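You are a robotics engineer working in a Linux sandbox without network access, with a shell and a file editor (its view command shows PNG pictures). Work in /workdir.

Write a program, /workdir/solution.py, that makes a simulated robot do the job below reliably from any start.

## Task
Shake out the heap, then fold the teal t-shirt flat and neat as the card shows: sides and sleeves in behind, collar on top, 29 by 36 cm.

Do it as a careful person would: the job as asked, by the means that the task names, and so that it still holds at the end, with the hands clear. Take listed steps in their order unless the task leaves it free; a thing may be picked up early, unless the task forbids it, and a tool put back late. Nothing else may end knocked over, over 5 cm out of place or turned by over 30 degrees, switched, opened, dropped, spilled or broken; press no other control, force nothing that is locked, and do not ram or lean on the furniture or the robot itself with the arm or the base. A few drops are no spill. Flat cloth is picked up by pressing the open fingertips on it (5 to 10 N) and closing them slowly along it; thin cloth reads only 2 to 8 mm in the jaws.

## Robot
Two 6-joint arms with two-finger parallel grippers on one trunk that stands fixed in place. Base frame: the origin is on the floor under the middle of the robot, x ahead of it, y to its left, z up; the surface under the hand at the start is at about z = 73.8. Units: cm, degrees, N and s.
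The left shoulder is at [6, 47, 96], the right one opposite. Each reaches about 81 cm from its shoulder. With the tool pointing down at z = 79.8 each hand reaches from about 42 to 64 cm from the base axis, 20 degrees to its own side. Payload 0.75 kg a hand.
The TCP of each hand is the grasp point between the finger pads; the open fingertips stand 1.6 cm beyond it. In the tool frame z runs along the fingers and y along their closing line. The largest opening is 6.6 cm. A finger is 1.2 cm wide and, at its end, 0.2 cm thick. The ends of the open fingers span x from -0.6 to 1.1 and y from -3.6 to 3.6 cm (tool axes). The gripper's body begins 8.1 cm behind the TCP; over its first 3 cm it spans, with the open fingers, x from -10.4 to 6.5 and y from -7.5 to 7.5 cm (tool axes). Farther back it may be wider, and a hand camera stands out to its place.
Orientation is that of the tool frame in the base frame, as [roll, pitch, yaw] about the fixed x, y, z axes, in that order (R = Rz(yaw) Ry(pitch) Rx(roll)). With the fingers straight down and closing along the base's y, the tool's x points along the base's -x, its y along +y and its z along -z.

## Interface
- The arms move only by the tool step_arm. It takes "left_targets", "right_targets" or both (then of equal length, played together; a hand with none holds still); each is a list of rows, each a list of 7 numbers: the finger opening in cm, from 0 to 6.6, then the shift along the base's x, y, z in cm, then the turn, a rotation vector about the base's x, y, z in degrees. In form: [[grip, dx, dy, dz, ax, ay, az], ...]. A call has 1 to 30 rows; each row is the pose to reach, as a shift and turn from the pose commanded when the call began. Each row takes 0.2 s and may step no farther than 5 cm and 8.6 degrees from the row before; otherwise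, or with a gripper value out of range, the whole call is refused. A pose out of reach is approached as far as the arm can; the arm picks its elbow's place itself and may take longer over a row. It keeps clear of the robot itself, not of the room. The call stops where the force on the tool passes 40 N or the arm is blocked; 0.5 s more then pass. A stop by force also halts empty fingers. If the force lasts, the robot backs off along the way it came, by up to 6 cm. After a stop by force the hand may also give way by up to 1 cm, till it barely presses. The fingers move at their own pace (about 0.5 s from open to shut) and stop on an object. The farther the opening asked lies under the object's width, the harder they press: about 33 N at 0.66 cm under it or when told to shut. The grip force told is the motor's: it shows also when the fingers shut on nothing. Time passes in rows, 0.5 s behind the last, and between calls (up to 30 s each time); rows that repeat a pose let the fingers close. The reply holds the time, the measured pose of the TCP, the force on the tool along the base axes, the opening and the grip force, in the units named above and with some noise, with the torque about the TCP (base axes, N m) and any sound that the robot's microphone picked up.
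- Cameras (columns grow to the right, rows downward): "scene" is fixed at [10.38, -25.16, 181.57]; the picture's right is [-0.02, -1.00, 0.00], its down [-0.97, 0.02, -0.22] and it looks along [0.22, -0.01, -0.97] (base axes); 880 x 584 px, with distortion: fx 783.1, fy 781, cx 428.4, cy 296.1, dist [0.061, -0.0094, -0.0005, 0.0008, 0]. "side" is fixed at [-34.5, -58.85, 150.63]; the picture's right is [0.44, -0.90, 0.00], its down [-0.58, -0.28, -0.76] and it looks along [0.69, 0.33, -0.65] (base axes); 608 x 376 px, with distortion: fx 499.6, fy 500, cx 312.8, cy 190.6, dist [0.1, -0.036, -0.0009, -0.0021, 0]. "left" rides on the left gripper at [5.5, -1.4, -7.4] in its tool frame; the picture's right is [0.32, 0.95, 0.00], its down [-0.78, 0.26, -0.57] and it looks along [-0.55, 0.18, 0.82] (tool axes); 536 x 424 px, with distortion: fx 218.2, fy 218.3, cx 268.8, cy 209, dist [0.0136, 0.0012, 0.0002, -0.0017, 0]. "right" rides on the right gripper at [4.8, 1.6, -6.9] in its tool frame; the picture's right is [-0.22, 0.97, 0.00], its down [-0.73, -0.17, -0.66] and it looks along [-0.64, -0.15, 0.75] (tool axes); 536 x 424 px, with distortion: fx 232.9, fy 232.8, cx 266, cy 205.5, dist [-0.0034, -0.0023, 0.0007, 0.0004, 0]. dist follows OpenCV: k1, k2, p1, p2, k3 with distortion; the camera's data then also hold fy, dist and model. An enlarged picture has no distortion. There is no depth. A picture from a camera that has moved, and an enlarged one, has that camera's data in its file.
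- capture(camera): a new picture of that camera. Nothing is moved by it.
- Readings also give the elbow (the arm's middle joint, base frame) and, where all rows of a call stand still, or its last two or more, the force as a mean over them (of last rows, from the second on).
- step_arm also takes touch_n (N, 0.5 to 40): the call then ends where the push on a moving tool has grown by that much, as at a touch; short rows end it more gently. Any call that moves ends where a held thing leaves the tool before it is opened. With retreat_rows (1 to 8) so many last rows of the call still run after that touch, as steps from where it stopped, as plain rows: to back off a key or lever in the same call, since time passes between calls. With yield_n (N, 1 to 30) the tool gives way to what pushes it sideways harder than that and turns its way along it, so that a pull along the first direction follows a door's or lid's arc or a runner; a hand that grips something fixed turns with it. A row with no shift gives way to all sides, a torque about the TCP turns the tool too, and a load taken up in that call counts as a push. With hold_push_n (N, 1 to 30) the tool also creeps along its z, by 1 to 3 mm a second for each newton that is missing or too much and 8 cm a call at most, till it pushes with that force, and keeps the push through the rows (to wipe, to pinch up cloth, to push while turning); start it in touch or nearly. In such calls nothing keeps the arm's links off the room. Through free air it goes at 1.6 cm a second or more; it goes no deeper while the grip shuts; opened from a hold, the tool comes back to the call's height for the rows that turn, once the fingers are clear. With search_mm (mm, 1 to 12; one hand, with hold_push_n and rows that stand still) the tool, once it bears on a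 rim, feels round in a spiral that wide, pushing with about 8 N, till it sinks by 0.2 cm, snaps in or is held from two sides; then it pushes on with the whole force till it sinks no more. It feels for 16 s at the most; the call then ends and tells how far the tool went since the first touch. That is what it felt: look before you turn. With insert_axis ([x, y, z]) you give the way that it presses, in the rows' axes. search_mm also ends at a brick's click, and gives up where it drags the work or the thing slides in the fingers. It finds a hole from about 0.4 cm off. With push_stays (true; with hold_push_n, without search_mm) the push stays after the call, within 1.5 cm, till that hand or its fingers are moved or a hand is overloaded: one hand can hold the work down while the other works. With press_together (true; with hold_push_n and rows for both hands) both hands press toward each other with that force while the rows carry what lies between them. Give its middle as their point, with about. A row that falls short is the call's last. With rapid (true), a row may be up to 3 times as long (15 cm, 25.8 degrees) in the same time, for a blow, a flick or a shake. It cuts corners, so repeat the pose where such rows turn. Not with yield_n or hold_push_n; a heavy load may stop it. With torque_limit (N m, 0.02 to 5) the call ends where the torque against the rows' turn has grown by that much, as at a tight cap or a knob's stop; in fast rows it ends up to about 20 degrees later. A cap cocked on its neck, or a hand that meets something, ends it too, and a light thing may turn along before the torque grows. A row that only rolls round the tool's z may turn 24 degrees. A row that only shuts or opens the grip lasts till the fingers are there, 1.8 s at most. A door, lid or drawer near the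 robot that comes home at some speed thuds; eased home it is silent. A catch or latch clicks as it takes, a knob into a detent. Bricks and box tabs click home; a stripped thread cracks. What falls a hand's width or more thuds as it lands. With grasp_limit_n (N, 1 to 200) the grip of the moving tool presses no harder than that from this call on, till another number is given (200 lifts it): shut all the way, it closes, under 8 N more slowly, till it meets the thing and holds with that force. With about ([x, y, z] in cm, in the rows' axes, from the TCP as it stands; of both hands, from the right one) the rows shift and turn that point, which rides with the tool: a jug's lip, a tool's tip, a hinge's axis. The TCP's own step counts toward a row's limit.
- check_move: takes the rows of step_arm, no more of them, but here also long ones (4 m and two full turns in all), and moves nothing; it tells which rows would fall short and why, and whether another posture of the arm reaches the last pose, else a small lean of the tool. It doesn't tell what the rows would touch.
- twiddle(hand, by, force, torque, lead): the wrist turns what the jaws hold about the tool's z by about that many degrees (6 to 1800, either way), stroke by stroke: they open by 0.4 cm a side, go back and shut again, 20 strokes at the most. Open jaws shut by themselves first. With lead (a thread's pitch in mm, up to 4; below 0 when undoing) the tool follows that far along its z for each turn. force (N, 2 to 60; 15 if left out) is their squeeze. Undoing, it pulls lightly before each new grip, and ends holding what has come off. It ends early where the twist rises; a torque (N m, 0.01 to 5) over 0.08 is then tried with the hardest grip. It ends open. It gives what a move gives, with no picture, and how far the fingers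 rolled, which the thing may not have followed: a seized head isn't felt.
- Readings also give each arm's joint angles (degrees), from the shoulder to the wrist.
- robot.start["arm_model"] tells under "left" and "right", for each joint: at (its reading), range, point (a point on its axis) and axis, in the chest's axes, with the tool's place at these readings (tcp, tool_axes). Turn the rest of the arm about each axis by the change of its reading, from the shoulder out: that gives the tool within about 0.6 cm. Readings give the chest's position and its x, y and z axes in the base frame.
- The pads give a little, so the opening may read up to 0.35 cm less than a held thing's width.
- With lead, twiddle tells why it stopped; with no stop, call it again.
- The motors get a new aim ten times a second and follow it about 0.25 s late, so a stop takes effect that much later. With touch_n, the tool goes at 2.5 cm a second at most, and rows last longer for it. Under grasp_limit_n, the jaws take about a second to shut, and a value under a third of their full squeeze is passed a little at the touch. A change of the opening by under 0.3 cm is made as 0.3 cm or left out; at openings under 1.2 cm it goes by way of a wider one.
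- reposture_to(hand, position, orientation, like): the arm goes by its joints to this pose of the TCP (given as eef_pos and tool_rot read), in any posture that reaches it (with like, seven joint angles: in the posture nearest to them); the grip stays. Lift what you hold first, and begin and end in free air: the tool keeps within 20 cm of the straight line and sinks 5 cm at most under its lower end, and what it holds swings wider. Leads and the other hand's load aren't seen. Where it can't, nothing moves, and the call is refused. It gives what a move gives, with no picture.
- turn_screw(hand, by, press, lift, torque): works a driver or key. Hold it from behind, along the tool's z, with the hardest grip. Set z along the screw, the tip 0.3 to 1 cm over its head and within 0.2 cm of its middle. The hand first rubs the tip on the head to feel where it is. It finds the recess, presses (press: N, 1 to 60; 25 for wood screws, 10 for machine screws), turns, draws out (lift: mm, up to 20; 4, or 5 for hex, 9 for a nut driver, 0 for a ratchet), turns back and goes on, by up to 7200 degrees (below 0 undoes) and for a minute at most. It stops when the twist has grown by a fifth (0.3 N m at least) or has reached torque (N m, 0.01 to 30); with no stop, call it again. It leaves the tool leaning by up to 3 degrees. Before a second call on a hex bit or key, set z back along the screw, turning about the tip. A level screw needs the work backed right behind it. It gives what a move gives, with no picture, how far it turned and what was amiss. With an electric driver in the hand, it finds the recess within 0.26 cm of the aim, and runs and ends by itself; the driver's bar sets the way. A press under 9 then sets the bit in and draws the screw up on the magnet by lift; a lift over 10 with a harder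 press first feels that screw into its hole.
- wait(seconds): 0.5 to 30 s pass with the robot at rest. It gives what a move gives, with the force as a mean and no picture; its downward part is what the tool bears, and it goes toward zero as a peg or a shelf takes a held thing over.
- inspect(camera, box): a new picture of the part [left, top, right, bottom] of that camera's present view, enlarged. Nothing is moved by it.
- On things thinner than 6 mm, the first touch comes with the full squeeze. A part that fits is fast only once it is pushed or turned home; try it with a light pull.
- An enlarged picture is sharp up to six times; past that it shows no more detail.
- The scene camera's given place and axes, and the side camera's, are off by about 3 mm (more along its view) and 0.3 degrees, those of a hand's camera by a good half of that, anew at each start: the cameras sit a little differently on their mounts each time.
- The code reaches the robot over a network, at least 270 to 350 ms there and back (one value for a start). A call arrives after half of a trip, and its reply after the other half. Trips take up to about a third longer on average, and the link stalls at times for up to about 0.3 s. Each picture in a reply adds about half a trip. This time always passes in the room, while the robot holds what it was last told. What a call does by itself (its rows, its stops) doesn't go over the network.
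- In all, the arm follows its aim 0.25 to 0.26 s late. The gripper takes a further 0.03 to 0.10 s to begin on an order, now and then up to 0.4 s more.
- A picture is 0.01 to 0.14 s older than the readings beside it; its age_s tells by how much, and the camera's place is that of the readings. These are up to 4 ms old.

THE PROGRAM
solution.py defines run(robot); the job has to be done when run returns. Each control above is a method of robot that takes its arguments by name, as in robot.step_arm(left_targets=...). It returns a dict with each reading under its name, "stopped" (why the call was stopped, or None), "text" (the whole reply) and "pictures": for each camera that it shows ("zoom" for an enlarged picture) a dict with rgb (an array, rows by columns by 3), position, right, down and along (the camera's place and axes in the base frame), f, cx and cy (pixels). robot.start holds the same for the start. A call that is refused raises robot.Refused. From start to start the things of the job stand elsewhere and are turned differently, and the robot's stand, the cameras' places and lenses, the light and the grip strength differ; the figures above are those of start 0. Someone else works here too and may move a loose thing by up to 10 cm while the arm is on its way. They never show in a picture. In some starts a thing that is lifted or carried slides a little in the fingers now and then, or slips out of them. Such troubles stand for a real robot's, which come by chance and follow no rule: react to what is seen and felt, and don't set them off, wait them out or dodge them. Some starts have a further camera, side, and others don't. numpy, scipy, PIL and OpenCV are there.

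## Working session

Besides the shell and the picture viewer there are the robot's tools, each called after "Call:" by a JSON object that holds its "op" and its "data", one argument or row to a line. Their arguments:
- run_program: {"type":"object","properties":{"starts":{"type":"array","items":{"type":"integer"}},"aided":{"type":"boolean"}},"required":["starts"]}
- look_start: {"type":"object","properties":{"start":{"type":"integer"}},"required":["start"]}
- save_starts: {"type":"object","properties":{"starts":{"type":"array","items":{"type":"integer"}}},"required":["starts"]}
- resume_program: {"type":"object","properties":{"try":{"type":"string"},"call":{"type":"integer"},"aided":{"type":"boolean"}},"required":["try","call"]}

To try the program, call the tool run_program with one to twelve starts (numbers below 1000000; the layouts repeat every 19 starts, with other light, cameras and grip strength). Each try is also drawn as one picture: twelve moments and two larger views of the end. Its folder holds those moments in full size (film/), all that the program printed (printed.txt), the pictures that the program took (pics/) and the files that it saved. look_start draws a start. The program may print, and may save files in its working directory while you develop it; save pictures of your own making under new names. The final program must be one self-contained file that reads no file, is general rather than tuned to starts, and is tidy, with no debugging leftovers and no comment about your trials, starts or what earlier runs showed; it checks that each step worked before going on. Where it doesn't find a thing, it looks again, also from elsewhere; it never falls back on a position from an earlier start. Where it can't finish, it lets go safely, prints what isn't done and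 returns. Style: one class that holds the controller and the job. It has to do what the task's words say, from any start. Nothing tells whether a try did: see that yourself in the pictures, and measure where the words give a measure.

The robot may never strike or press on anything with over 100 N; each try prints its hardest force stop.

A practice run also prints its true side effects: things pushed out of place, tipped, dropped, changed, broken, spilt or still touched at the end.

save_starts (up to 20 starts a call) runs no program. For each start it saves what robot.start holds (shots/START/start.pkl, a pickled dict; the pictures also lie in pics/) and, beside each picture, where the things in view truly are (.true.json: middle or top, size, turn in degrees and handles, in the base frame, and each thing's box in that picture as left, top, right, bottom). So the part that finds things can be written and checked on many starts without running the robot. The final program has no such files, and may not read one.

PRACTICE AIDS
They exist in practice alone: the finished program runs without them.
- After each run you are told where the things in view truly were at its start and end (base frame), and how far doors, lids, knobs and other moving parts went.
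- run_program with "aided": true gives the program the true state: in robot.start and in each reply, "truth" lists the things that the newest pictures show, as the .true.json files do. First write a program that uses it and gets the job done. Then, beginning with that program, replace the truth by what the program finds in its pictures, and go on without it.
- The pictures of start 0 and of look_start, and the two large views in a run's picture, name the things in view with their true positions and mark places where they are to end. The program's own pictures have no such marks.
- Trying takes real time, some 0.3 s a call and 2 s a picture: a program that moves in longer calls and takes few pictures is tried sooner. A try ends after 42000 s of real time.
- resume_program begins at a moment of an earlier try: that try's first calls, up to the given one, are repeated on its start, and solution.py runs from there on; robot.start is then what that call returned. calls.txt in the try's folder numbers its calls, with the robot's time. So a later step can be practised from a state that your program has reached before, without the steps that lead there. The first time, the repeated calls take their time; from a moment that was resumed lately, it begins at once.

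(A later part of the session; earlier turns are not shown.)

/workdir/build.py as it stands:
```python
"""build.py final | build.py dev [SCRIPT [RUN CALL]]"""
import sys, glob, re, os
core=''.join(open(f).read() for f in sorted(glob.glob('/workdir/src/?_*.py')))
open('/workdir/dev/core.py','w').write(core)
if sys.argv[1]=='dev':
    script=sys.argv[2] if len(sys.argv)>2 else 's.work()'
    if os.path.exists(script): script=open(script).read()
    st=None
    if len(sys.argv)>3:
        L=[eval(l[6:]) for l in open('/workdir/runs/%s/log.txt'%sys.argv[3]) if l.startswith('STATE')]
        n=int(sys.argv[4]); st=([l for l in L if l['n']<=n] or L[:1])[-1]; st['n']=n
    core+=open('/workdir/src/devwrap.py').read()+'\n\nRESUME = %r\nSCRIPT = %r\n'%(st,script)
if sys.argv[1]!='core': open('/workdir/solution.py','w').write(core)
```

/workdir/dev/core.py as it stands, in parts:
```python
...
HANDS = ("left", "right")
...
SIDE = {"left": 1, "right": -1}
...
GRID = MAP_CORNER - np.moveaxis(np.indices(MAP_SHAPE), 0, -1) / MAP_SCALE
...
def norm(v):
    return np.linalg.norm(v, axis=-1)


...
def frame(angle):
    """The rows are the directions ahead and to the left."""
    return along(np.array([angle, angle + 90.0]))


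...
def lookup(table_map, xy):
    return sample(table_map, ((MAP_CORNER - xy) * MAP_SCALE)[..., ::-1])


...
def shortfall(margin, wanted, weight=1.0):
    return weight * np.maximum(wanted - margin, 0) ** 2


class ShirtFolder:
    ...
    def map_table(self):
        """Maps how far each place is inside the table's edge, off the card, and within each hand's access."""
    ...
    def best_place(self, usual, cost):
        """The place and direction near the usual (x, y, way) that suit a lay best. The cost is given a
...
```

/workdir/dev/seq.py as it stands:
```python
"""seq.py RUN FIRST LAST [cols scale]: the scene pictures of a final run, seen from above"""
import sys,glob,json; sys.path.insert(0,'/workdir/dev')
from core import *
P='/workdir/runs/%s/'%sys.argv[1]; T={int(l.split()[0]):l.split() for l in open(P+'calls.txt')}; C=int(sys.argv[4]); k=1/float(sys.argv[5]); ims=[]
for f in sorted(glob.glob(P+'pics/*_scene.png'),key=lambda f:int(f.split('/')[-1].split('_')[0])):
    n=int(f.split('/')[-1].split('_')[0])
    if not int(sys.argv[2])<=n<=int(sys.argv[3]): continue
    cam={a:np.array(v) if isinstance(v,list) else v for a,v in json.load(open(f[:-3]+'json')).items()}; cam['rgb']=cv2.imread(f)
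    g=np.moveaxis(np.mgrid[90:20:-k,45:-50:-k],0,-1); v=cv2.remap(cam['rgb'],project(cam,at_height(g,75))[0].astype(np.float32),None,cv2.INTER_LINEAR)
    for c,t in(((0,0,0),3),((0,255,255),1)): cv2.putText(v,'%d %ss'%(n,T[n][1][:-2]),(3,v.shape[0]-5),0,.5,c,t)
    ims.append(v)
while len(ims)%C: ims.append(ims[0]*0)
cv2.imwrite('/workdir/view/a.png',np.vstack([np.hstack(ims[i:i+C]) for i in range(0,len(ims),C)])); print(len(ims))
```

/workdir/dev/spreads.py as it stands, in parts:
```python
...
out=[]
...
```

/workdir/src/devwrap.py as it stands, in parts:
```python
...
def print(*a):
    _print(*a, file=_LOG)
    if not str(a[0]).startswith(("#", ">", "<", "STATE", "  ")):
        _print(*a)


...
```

View /workdir/view/a.png

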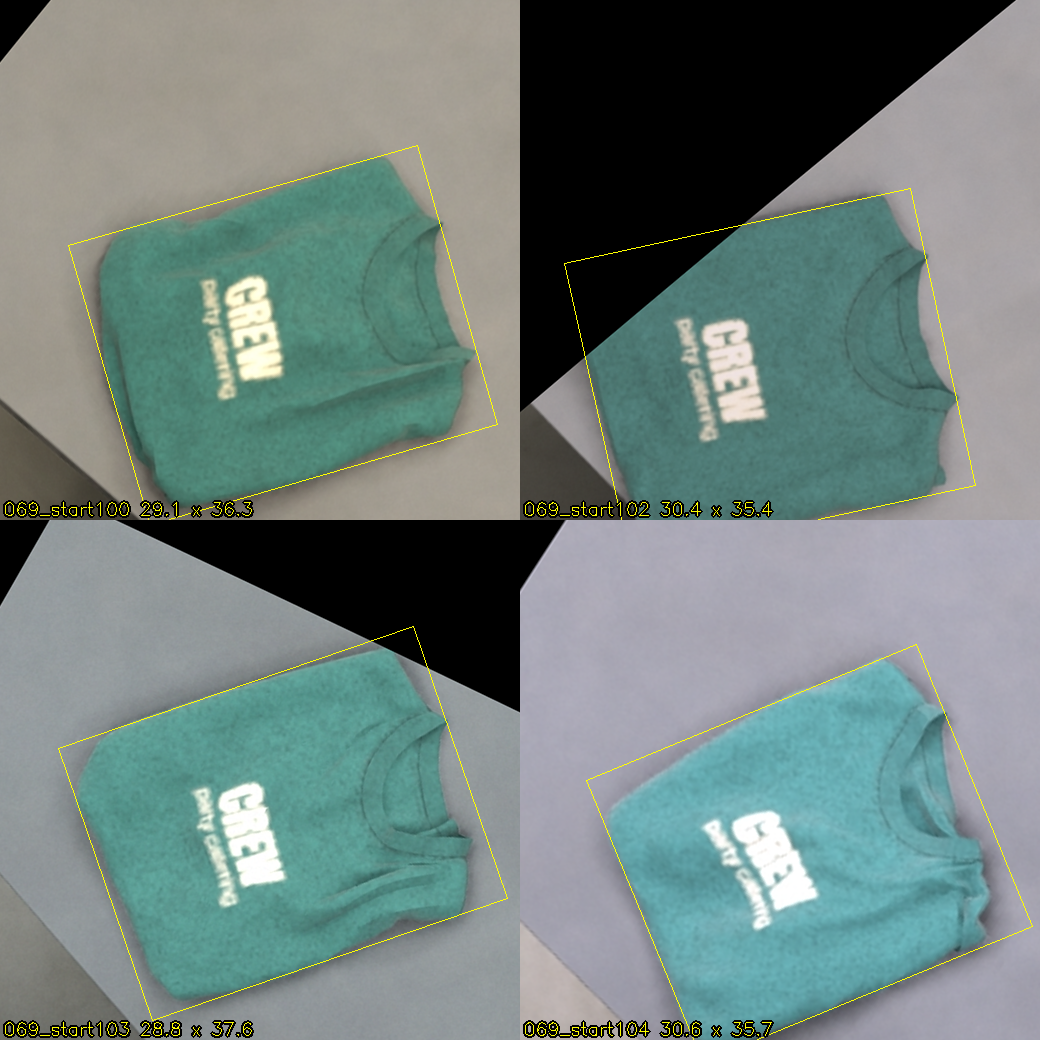

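```bash
cd /workdir; sed -i "s/'%d %ss'%(n,T\[n\]\[1\]\[:-2\])/'%d'%n/" dev/seq.py; python3 dev/seq.py 069_start101 520 1200 7 2.6; ls runs/069_start101/pics | grep png | awk -F_ '$1>=520' | sort -n | tr '\n' ' ' | sed 's/.png//g' | cut -c1-3000; head -5 runs/069_start101/calls.txt
```

```text
42
526_scene 530_scene 532_scene 533_left 534_right 535_scene 536_zoom 538_left 539_zoom 545_scene 546_left 547_right 548_scene 549_zoom 551_left 552_zoom 554_scene 555_left 556_right 557_scene 558_left 559_right 561_right 571_left 573_scene 575_left 577_left 584_right 586_scene 588_right 601_scene 603_scene 604_left 605_right 607_right 617_left 619_scene 621_left 623_left 630_right 632_scene 634_right 647_scene 650_left 659_right 661_scene 663_right 671_left 673_scene 675_left 677_left 692_scene 695_left 701_left 703_left 710_right 712_scene 714_right 728_scene 731_left 740_right 742_scene 744_right 751_left 753_scene 755_left 757_left 770_scene 773_left 780_right 782_scene 784_right 791_left 793_scene 795_left 797_left 810_scene 813_left 820_right 822_scene 824_right 833_left 835_scene 837_left 839_left 846_right 848_scene 850_right 863_scene 866_left 873_right 875_scene 877_right 884_left 886_scene 888_left 890_left 897_right 899_scene 901_right 910_left 912_scene 914_left 916_left 929_scene 932_left 945_scene 952_scene 955_right 962_left 964_scene 966_left 968_left 975_right 977_scene 979_right 985_right 987_right 994_left 996_scene 998_left 1000_left 1007_right 1009_scene 1011_right 1017_right 1019_right 
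1 2.1 s step_arm
2 2.4 s capture
3 2.9 s capture
4 5.1 s step_arm
5 5.4 s capture
```

View /workdir/view/a.png

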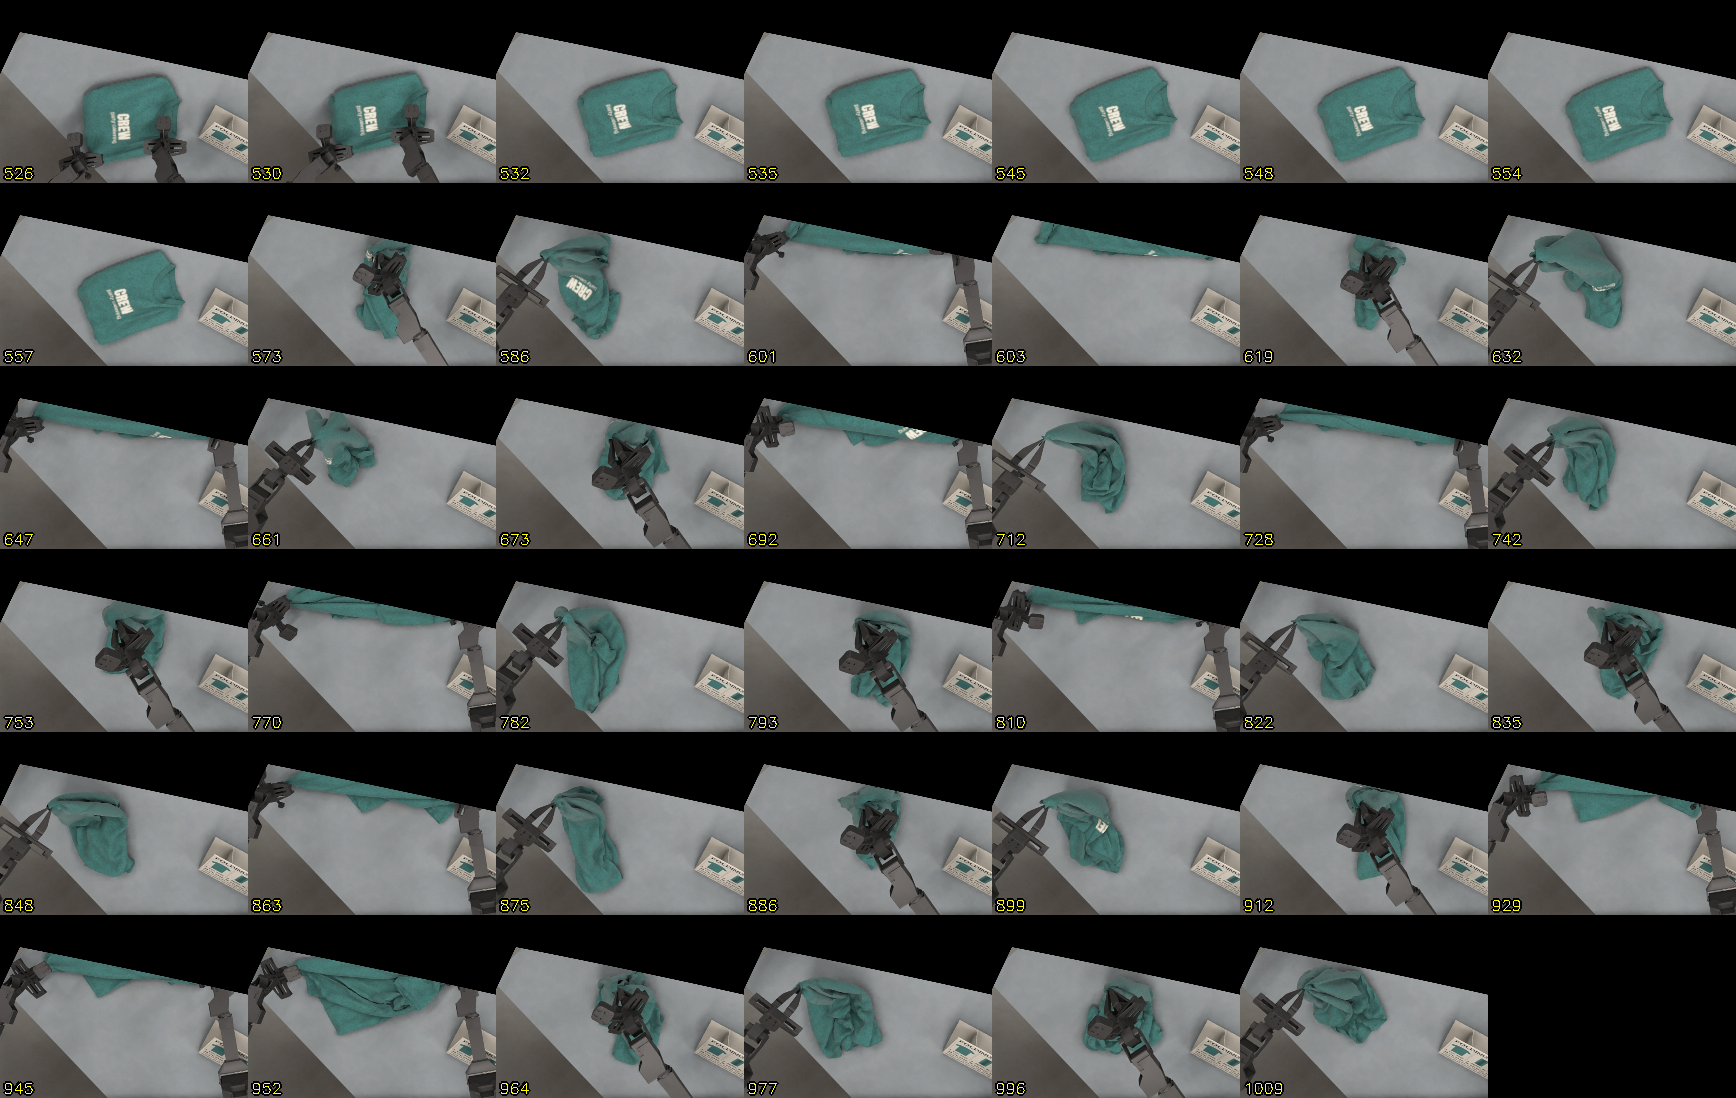

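```bash
cd /workdir; python3 - <<'E'
import cv2,numpy as np
P='runs/069_start101/pics/'
fs='571_left 584_right 604_left 617_left 630_right 659_right 671_left 710_right 740_right 751_left 780_right 791_left 820_right 833_left 846_right 873_right 884_left 897_right 910_left 962_left'.split()
ims=[]
for f in fs:
    v=cv2.imread(P+f+'.png'); v=cv2.resize(v,(400,int(400*v.shape[0]/v.shape[1]))); v=cv2.resize(v,(360,300)); cv2.putText(v,f,(3,20),0,.6,(0,255,255),1); ims.append(v)
cv2.imwrite('view/a.png',np.vstack([np.hstack(ims[i:i+5]) for i in range(0,20,5)]))
E
ls runs/069_start101/film
```

```text
00_0s.png
01_417s.png
02_582s.png
03_995s.png
04_1121s.png
05_1350s.png
06_1503s.png
07_1700s.png
08_1823s.png
09_2006s.png
10_2083s.png
11_2195s.png
```

View /workdir/view/a.png

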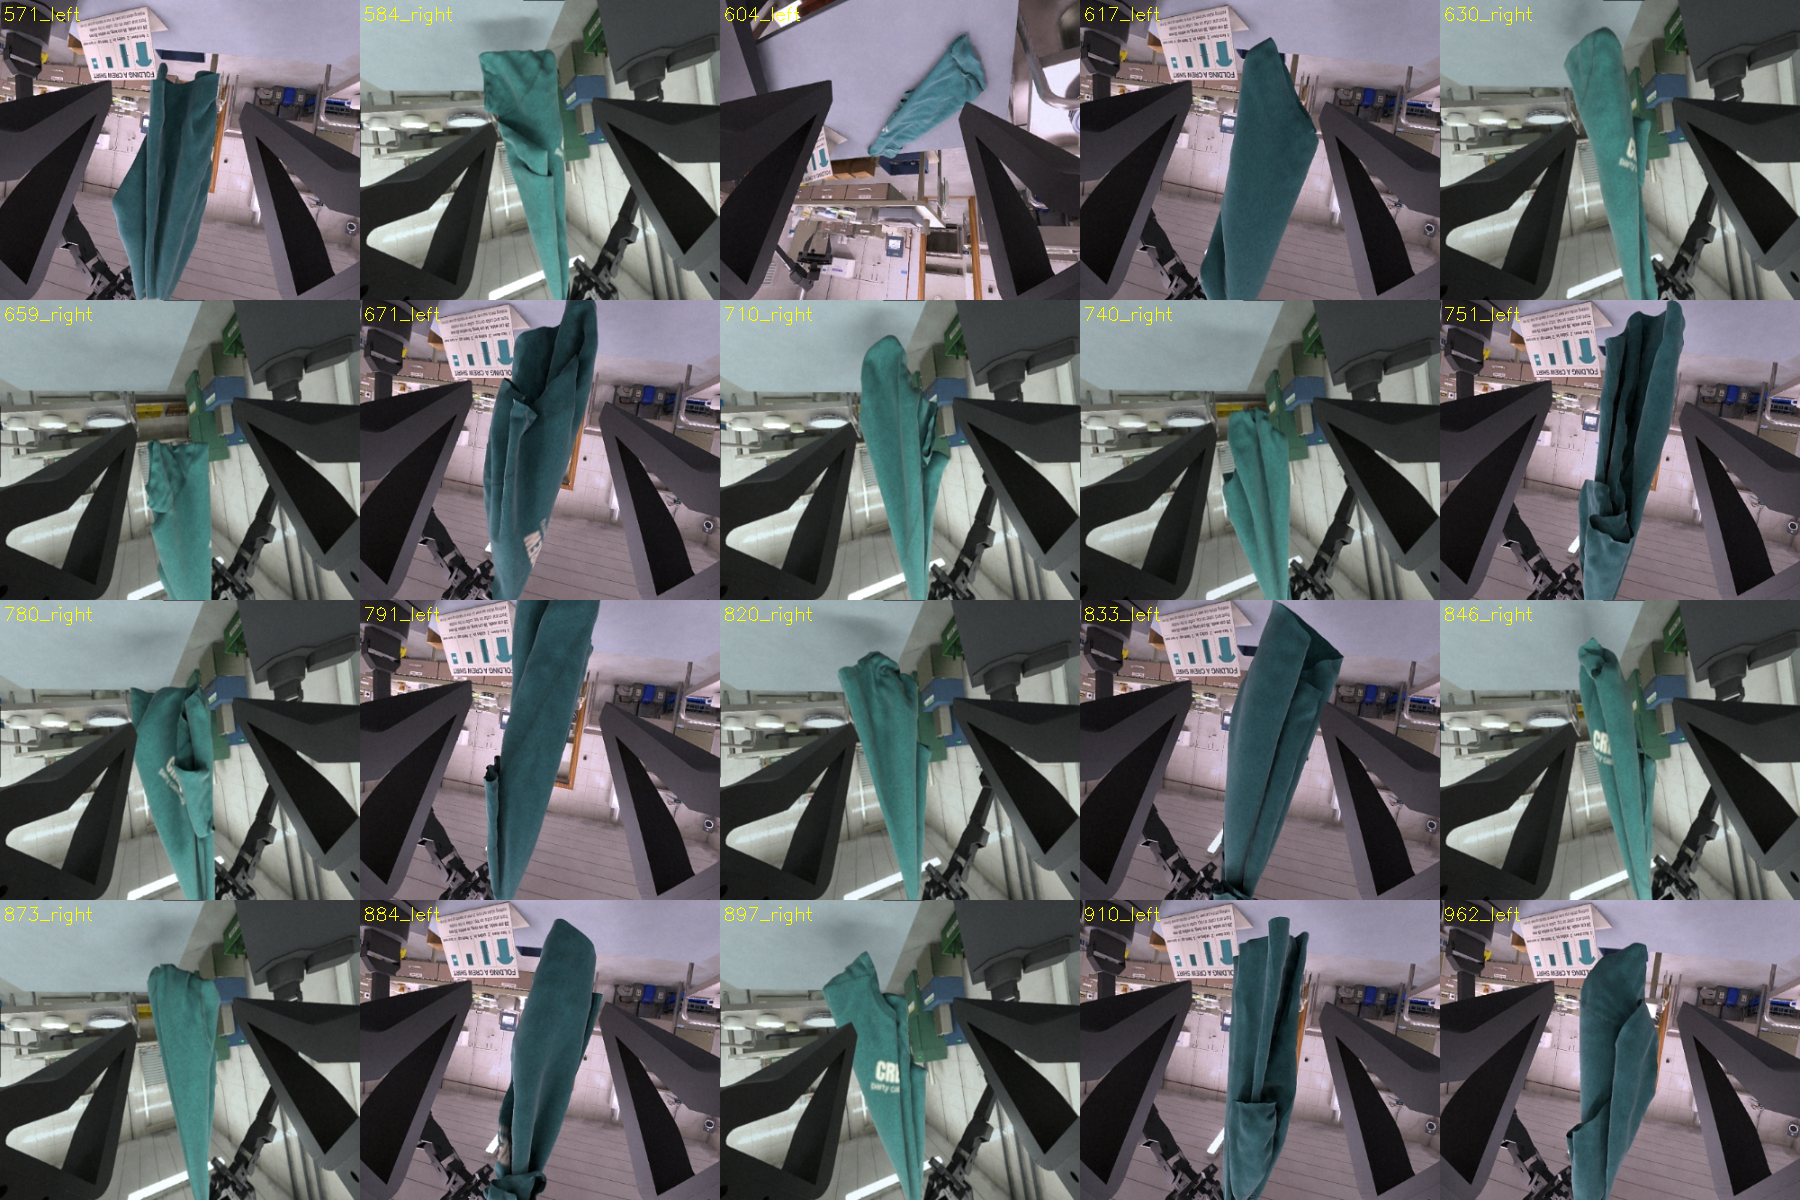

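View /workdir/runs/069_start101/film.png

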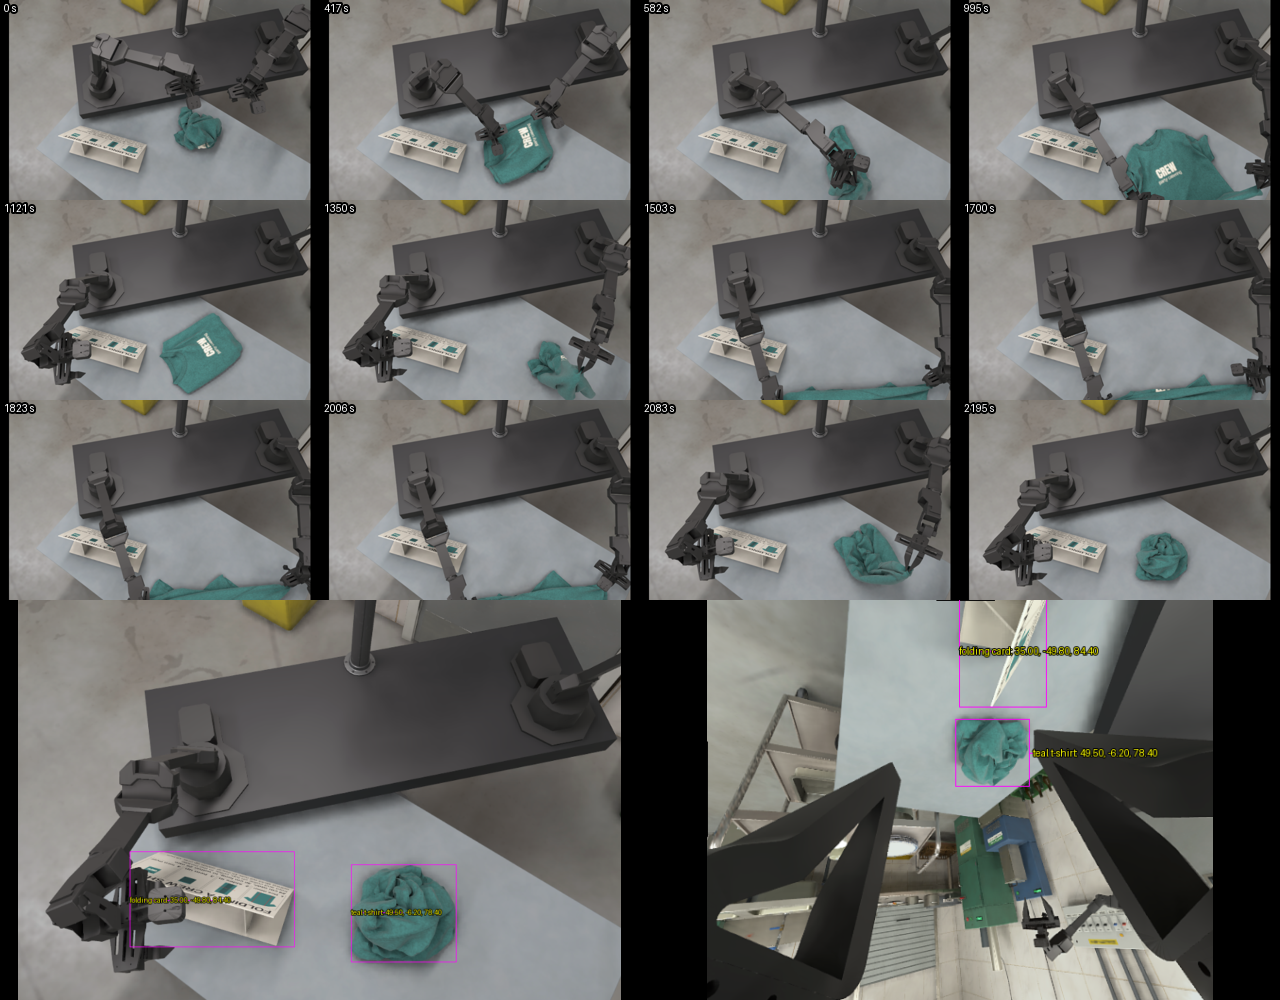

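```bash
cd /workdir; cat dev/t_dry.py | head -60; cat dev/spreads.py; python3 build.py core; md5sum solution.py; cat > dev/t_ends.py <<'E'
import sys,glob,re; sys.path.insert(0,'/workdir/dev')
from core import *
seen={}
for f in sorted(glob.glob('/workdir/runs/06[0-8]_*/log.txt')+glob.glob('/workdir/runs/05*_*/log.txt')):
    st=[l for l in open(f) if l.startswith('STATE')]
    if not st: continue
    n=int(re.search(r'start(\d+)',f).group(1)); seen[n]=eval(st[-1][6:])
ims=[]
for n in sorted(seen,key=lambda n:(n%19,n)):
    st=seen[n]
    if st.get('card') is None or len(st['edges'])!=3: continue
    s=ShirtFolder.__new__(ShirtFolder); s.shoulder={hand: np.array([6.0, 47.0 * SIDE[hand], 96.0]) for hand in HANDS}
    s.card=np.array(st['card']); s.edges=np.array(st['edges']); s.table=st['table']; s.map_table()
    def cost(place):
        return (sum(shortfall(lookup(s.access[hand], place(0, SIDE[hand] * 23)), 3) for hand in HANDS)
                + sum(shortfall(lookup(s.off_card, place(ahead, -25)), 5, 0.6) for ahead in (8, 16, 24)))
    edge,way=s.best_place((35,-6,0),cost); out=[]
    for span in (66,76):
        for hand, share in (("left", 0.5), ("right", -0.44)):
            free = GRID[s.access[hand] > 5]; d=(free - edge)@frame(way).T - [37, share * span]
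            out.append(d[norm(d).argmin()].round(0).tolist())
    print(n%19,n,s.card.round(0),edge,way,out)
E
python3 dev/t_ends.py
```

```text
import sys,glob,os,time,runpy; sys.path.insert(0,'/workdir/dev')
import mock2, numpy as np
os.makedirs('/tmp/mock',exist_ok=True); os.chdir('/tmp/mock'); os.system('rm -f *')
G=runpy.run_path('/workdir/solution.py'); globals().update({k:v for k,v in G.items() if k[0]!='_' and k!='print'})
ROOMS={63:((44,-2.8),(36,-30,63)),1:((47,-2),(53.6,-35,35)),13:((40,-.5),(44.3,-44.4,35)),15:((37,0),(32.3,-45,45)),5:((49,.5),(43.6,-36.9,44)),9:((46,-1),(31.8,-36.9,68.6)),35:((43,1.5),(56.8,-40,26)),0:((39,2),(47,-46,40))}
for k,(edge,card) in ROOMS.items():
    class T(Dev):
        def best_place(s,*a):
            s.bp=super().best_place(*a); out.append((s.bp[0].tolist(),float(s.bp[1]))); return s.bp
        def survey(s,*a,**k): s.shirt=s.known=s.lettering=np.ones(MAP_SHAPE,bool)
        def rim_spot(s,hand,xy,d=0): return xy-[0,2]
        def offset_seen(s,hand,xy): return np.zeros(2)
        def find_print(s,way):
            s.k+=1
            return (s.bp[0]+(19 if s.k<2 else -16.5)*along(s.bp[1]),s.bp[1])
        def reach_of_cloth(s,start,way):
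            d=abs(wrap(way-s.bp[1])); return 16.5 if d<10 else 17 if d>170 else 24
    out=[]; s=T(mock2.Mock('0')); s.k=0; p0=[18,0]+edge[1]*along(edge[0]-90); s.edges,s.card=[np.append(p0+d,edge[0]-a) for d,a in ((0,0),(67*along(edge[0]),90),(68*along(edge[0]-90),180))],np.array(card); s.map_table(); s.in_view=GRID[...,0]+.2*GRID[...,1]<(56 if k<10 else 99); s.find_collar=lambda o,w:(o-15*along(w),True); s.excess_ahead=lambda:np.array([2,2.])*(-1)**k; s.move(*s.withdraw())
    s.look_closely('right',np.array([40,10.])); s.move(*s.withdraw()); s.look_closely('left',np.array([31,-12.])); s.move(*s.withdraw())
    s.find_tip=lambda h: s.aim[OTHER[h]][:2]-[27,0]; s.inside=lambda t:t; s.picture=lambda n:dict(s.robot.pics['scene'],teal=np.ones((999,999)),**{k:np.array(s.robot.pics['scene'][k]) for k in ('position','right','down','along')})
    s.pinch({'right':(np.array([36,-12.]),45.)})
    for h,L in (('right',45),('left',75),('right',75)): s.dangle(h); out.append((s.aim[h]-[0,0,s.table]).round().tolist()); s.take_lowest(h,L)
    s.put_down()
    s.take({'left':np.array([70,33.]),'right':np.array([40,-20.])})
    way,_,ends=s.spread(62,55); out.append([e.tolist() for e in ends.values()])
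    s.free_tip=lambda *a:0; s.offsets=[np.zeros(2)]; s.let_go(1.,['left']); s.free_sleeve('right',76,ends)
    for h in HANDS: s.hang_out(40,71); s.dangle(h); s.take_lowest(h,75)
    s.spread(60,55)
    s.let_go(1.,['left']); s.take({'left':np.array([40,5.])})
    s.change_hands(); s.spread(58,55); s.let_go(1.,['right']); s.take({'right':np.array([50,-20.])}); s.spread(55,55); s.let_go(1.)
    s.take({h:s.bp[0]+[2,21.5*SIDE[h]]@frame(s.bp[1]) for h in HANDS})
    s.tension=lambda: 10*(norm(s.aim['left']-s.aim['right'])>46)
    s.scoop(s.fold_across(s.lay_open())); s.k+=1; s.fold_sides(); s.pat(s.bp[0]+np.array([[24,15],[24,0],[24,-15],[0,15],[0,-15.]]),np.ones(5)*2)
    print(k,out,round(s.reading['clock']))
"""spreads.py RUNNO...: collects every spread (map, truth, what was held)"""
from replay import *
out=[]
for P in runs(sys.argv[1:]):
    T=None; held={}; span=None; inspread=False; prev=None
    for l in open(P+'log.txt'):
        if l[0]=='#':
            n=int(l.split()[0][1:])
            if l.split()[1]=='scene': ns=n; names=['scene']
            elif l.split()[1] in HANDS: names.append(l.split()[1])
        m=re.match(r'   TRUTH (.*) neck (.*) open',l)
        if m: T=np.array(eval(m[1])+[eval(m[2])])
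        if l.startswith('> pinch'):
            for h,(xy,f) in eval(l[8:l.index('}')+1]).items():
                d=np.linalg.norm(T[:,:2]-xy,axis=1); held[h]=''.join('%s%.0f'%('HhSsN'[i],d[i]) for i in np.argsort(d) if d[i]<8 or d[i]==d.min())
        if l.startswith('< hang_out'): span=float(l.split()[2])
        if l.startswith('< spread'): way,*_,ends=eval(l[9:])
        if l.startswith('> take_heap'): held={}
        if l.startswith('> hold_hem'): k=0
        if l.startswith('> take_beside'): out[-1]['beside']=True
        if l.startswith('< is_hem'):
            s=Replay(P,ns); s.survey(names); k+=1
            out.append(dict(name=P.split('/')[-2].replace('_start','_')+':%d'%ns,k=k,held=dict(held),span=span,way=way,ends=ends,hem=l.split()[2],truth=s.truth,shirt=s.shirt,known=s.known,lettering=s.lettering,colours=s.colours,beside=False,access={h:v.astype(np.float32) for h,v in s.access.items()}))
pickle.dump(out,open('spreads2.pkl','wb')); print(len(out))
080e2e1e5eb810df39a9cc5df0d8ab4d  solution.py
0 57 [ 47. -46.  40.] [ 40. -12.] -8.0 [[-15.0, 4.0], [-3.0, 3.0], [-14.0, 3.0], [-5.0, 5.0]]
0 76 [ 47. -46.  39.] [ 40. -12.] -6.0 [[-14.0, 4.0], [-3.0, 3.0], [-13.0, 3.0], [-6.0, 5.0]]
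0 95 [ 47. -46.  39.] [ 40. -12.] -8.0 [[-15.0, 4.0], [-3.0, 3.0], [-14.0, 3.0], [-5.0, 5.0]]
1 58 [ 52. -35.  35.] [38. -6.] 2.0 [[-4.0, 2.0], [-8.0, 9.0], [-3.0, 0.0], [-8.0, 13.0]]
1 77 [ 54. -35.  35.] [37. -5.] -4.0 [[-7.0, 2.0], [-5.0, 12.0], [-6.0, 1.0], [-5.0, 17.0]]
1 96 [ 53. -34.  36.] [38. -5.] 0.0 [[-5.0, 2.0], [-8.0, 11.0], [-4.0, 1.0], [-8.0, 15.0]]
2 40 [ 48. -38.  34.] [39. -9.] -6.0 [[-12.0, 3.0], [-2.0, 6.0], [-11.0, 2.0], [-4.0, 9.0]]
2 59 [ 49. -38.  34.] [39. -9.] -4.0 [[-10.0, 2.0], [-3.0, 4.0], [-9.0, 1.0], [-3.0, 9.0]]
2 78 [ 49. -37.  34.] [39. -8.] -4.0 [[-10.0, 2.0], [-3.0, 5.0], [-9.0, 2.0], [-3.0, 9.0]]
2 97 [ 49. -38.  35.] [40. -8.] -6.0 [[-12.0, 3.0], [-4.0, 5.0], [-11.0, 3.0], [-4.0, 10.0]]
3 41 [ 47. -46.  31.] [37. -9.] -2.0 [[-7.0, 2.0], [-3.0, 3.0], [-6.0, 1.0], [-5.0, 5.0]]
3 60 [ 48. -46.  30.] [38. -9.] -4.0 [[-9.0, 3.0], [-3.0, 3.0], [-8.0, 1.0], [-5.0, 5.0]]
3 79 [ 48. -46.  31.] [38. -9.] -2.0 [[-8.0, 2.0], [-4.0, 3.0], [-7.0, 2.0], [-6.0, 5.0]]
3 98 [ 47. -46.  31.] [37. -9.] -4.0 [[-9.0, 2.0], [-3.0, 3.0], [-7.0, 1.0], [-5.0, 5.0]]
4 42 [ 47. -47.  37.] [ 39. -10.] -6.0 [[-12.0, 4.0], [-4.0, 3.0], [-11.0, 2.0], [-6.0, 6.0]]
4 61 [ 47. -46.  37.] [ 38. -11.] -4.0 [[-10.0, 4.0], [-3.0, 4.0], [-9.0, 2.0], [-6.0, 7.0]]
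4 80 [ 47. -47.  39.] [ 39. -12.] -4.0 [[-11.0, 3.0], [-4.0, 4.0], [-10.0, 3.0], [-6.0, 7.0]]
4 99 [ 46. -47.  38.] [ 39. -11.] -4.0 [[-11.0, 4.0], [-4.0, 4.0], [-10.0, 2.0], [-6.0, 6.0]]
5 43 [ 43. -38.  46.] [38. -7.] -2.0 [[-7.0, 2.0], [-3.0, 2.0], [-6.0, 1.0], [-4.0, 6.0]]
5 62 [ 44. -37.  45.] [38. -7.] -2.0 [[-7.0, 2.0], [-4.0, 4.0], [-6.0, 1.0], [-4.0, 8.0]]
5 81 [ 44. -38.  44.] [38. -7.] -6.0 [[-10.0, 2.0], [-2.0, 5.0], [-9.0, 2.0], [-3.0, 9.0]]
6 44 [ 37. -32.  61.] [38. -3.] -12.0 [[-13.0, 2.0], [-2.0, 1.0], [-13.0, 1.0], [-4.0, 2.0]]
6 63 [ 36. -30.  63.] [38. -1.] -12.0 [[-13.0, 1.0], [-1.0, 1.0], [-12.0, -0.0], [-3.0, 2.0]]
6 82 [ 37. -30.  63.] [39. -1.] -14.0 [[-15.0, 1.0], [-1.0, 1.0], [-15.0, -0.0], [-3.0, 2.0]]
7 45 [ 49. -38.  46.] [37. -8.] -4.0 [[-8.0, 2.0], [-2.0, 6.0], [-7.0, 2.0], [-2.0, 10.0]]
7 64 [ 48. -37.  45.] [38. -7.] -4.0 [[-9.0, 2.0], [-3.0, 5.0], [-8.0, 0.0], [-3.0, 10.0]]
7 83 [ 47. -38.  45.] [37. -8.] -2.0 [[-7.0, 2.0], [-3.0, 5.0], [-6.0, 1.0], [-4.0, 9.0]]
8 8 [ 34. -37.  63.] [40. -6.] -14.0 [[-17.0, 3.0], [-1.0, 1.0], [-17.0, 2.0], [-3.0, 3.0]]
8 46 [ 34. -37.  63.] [38. -7.] -14.0 [[-16.0, 3.0], [-2.0, 1.0], [-15.0, 1.0], [-4.0, 3.0]]
8 65 [ 34. -36.  64.] [39. -6.] -14.0 [[-16.0, 3.0], [-1.0, 1.0], [-16.0, 1.0], [-4.0, 2.0]]
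8 84 [ 32. -37.  62.] [40. -6.] -12.0 [[-16.0, 2.0], [-2.0, 1.0], [-16.0, 1.0], [-4.0, 2.0]]
9 47 [ 33. -38.  67.] [38. -6.] -6.0 [[-10.0, 2.0], [-2.0, 2.0], [-9.0, 1.0], [-4.0, 3.0]]
9 66 [ 32. -37.  67.] [37. -5.] -8.0 [[-10.0, 2.0], [-2.0, 1.0], [-9.0, 1.0], [-4.0, 3.0]]
9 85 [ 32. -37.  67.] [39. -4.] -6.0 [[-10.0, 2.0], [-3.0, 2.0], [-10.0, 0.0], [-5.0, 4.0]]
10 48 [ 49. -46.  26.] [38. -9.] -4.0 [[-9.0, 3.0], [-3.0, 4.0], [-8.0, 1.0], [-5.0, 7.0]]
10 67 [ 48. -47.  24.] [38. -9.] -4.0 [[-9.0, 3.0], [-3.0, 4.0], [-8.0, 1.0], [-5.0, 7.0]]
10 86 [ 47. -46.  23.] [ 38. -10.] -2.0 [[-8.0, 3.0], [-4.0, 3.0], [-7.0, 1.0], [-6.0, 6.0]]
11 49 [ 40. -41.  44.] [ 38. -10.] -6.0 [[-11.0, 4.0], [-3.0, 3.0], [-10.0, 3.0], [-6.0, 5.0]]
11 68 [ 39. -41.  44.] [ 38. -10.] -2.0 [[-8.0, 3.0], [-4.0, 3.0], [-8.0, -0.0], [-6.0, 6.0]]
11 87 [ 40. -42.  40.] [ 38. -10.] -4.0 [[-10.0, 3.0], [-3.0, 4.0], [-8.0, 2.0], [-5.0, 6.0]]
12 50 [ 54. -37.  36.] [35. -7.] 0.0 [[-3.0, 1.0], [-4.0, 10.0], [-2.0, 0.0], [-4.0, 14.0]]
12 69 [ 53. -38.  36.] [36. -7.] 0.0 [[-4.0, 2.0], [-4.0, 8.0], [-3.0, 1.0], [-4.0, 13.0]]
12 88 [ 52. -37.  36.] [35. -7.] 0.0 [[-3.0, 1.0], [-3.0, 8.0], [-2.0, 0.0], [-3.0, 13.0]]
13 51 [ 46. -44.  35.] [ 38. -10.] -6.0 [[-11.0, 4.0], [-4.0, 3.0], [-10.0, 3.0], [-6.0, 5.0]]
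13 70 [ 46. -45.  31.] [ 38. -10.] -4.0 [[-10.0, 3.0], [-3.0, 4.0], [-8.0, 2.0], [-6.0, 6.0]]
13 89 [ 44. -46.  40.] [ 38. -11.] -4.0 [[-10.0, 4.0], [-3.0, 4.0], [-9.0, 3.0], [-6.0, 5.0]]
14 52 [ 49. -43.  51.] [37. -7.] 0.0 [[-5.0, 2.0], [-4.0, 2.0], [-4.0, 1.0], [-5.0, 5.0]]
14 71 [ 48. -44.  51.] [37. -7.] 0.0 [[-5.0, 2.0], [-4.0, 2.0], [-4.0, 1.0], [-5.0, 5.0]]
14 90 [ 49. -42.  51.] [36. -7.] -2.0 [[-5.0, 2.0], [-3.0, 2.0], [-4.0, 1.0], [-4.0, 6.0]]
15 53 [ 34. -43.  51.] [ 39. -11.] -6.0 [[-12.0, 3.0], [-3.0, 4.0], [-11.0, 3.0], [-5.0, 6.0]]
15 72 [ 33. -45.  46.] [ 38. -12.] -4.0 [[-10.0, 3.0], [-3.0, 4.0], [-9.0, 2.0], [-5.0, 7.0]]
15 91 [ 32. -44.  45.] [ 39. -11.] -6.0 [[-12.0, 3.0], [-3.0, 4.0], [-11.0, 3.0], [-5.0, 6.0]]
16 54 [ 57. -41.  24.] [ 42. -10.] -8.0 [[-16.0, 4.0], [-7.0, 12.0], [-15.0, 3.0], [-7.0, 17.0]]
16 73 [ 57. -40.  24.] [ 40. -10.] -4.0 [[-12.0, 3.0], [-6.0, 12.0], [-10.0, 2.0], [-6.0, 17.0]]
16 92 [ 56. -41.  25.] [ 39. -10.] -6.0 [[-12.0, 4.0], [-4.0, 12.0], [-11.0, 2.0], [-4.0, 16.0]]
17 55 [ 47. -36.  38.] [35. -7.] 0.0 [[-3.0, 1.0], [-2.0, 4.0], [-2.0, 0.0], [-3.0, 8.0]]
17 74 [ 47. -37.  37.] [35. -7.] 0.0 [[-3.0, 1.0], [-3.0, 3.0], [-2.0, 0.0], [-4.0, 6.0]]
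17 93 [ 47. -36.  36.] [36. -6.] 0.0 [[-4.0, 1.0], [-3.0, 3.0], [-3.0, 0.0], [-4.0, 6.0]]
18 56 [ 52. -44.  35.] [ 39. -12.] -4.0 [[-11.0, 3.0], [-3.0, 4.0], [-10.0, 3.0], [-3.0, 9.0]]
18 75 [ 51. -43.  35.] [ 39. -11.] -6.0 [[-12.0, 3.0], [-2.0, 5.0], [-11.0, 3.0], [-2.0, 9.0]]
18 94 [ 52. -44.  36.] [ 39. -12.] -4.0 [[-11.0, 3.0], [-3.0, 5.0], [-10.0, 3.0], [-3.0, 10.0]]
```

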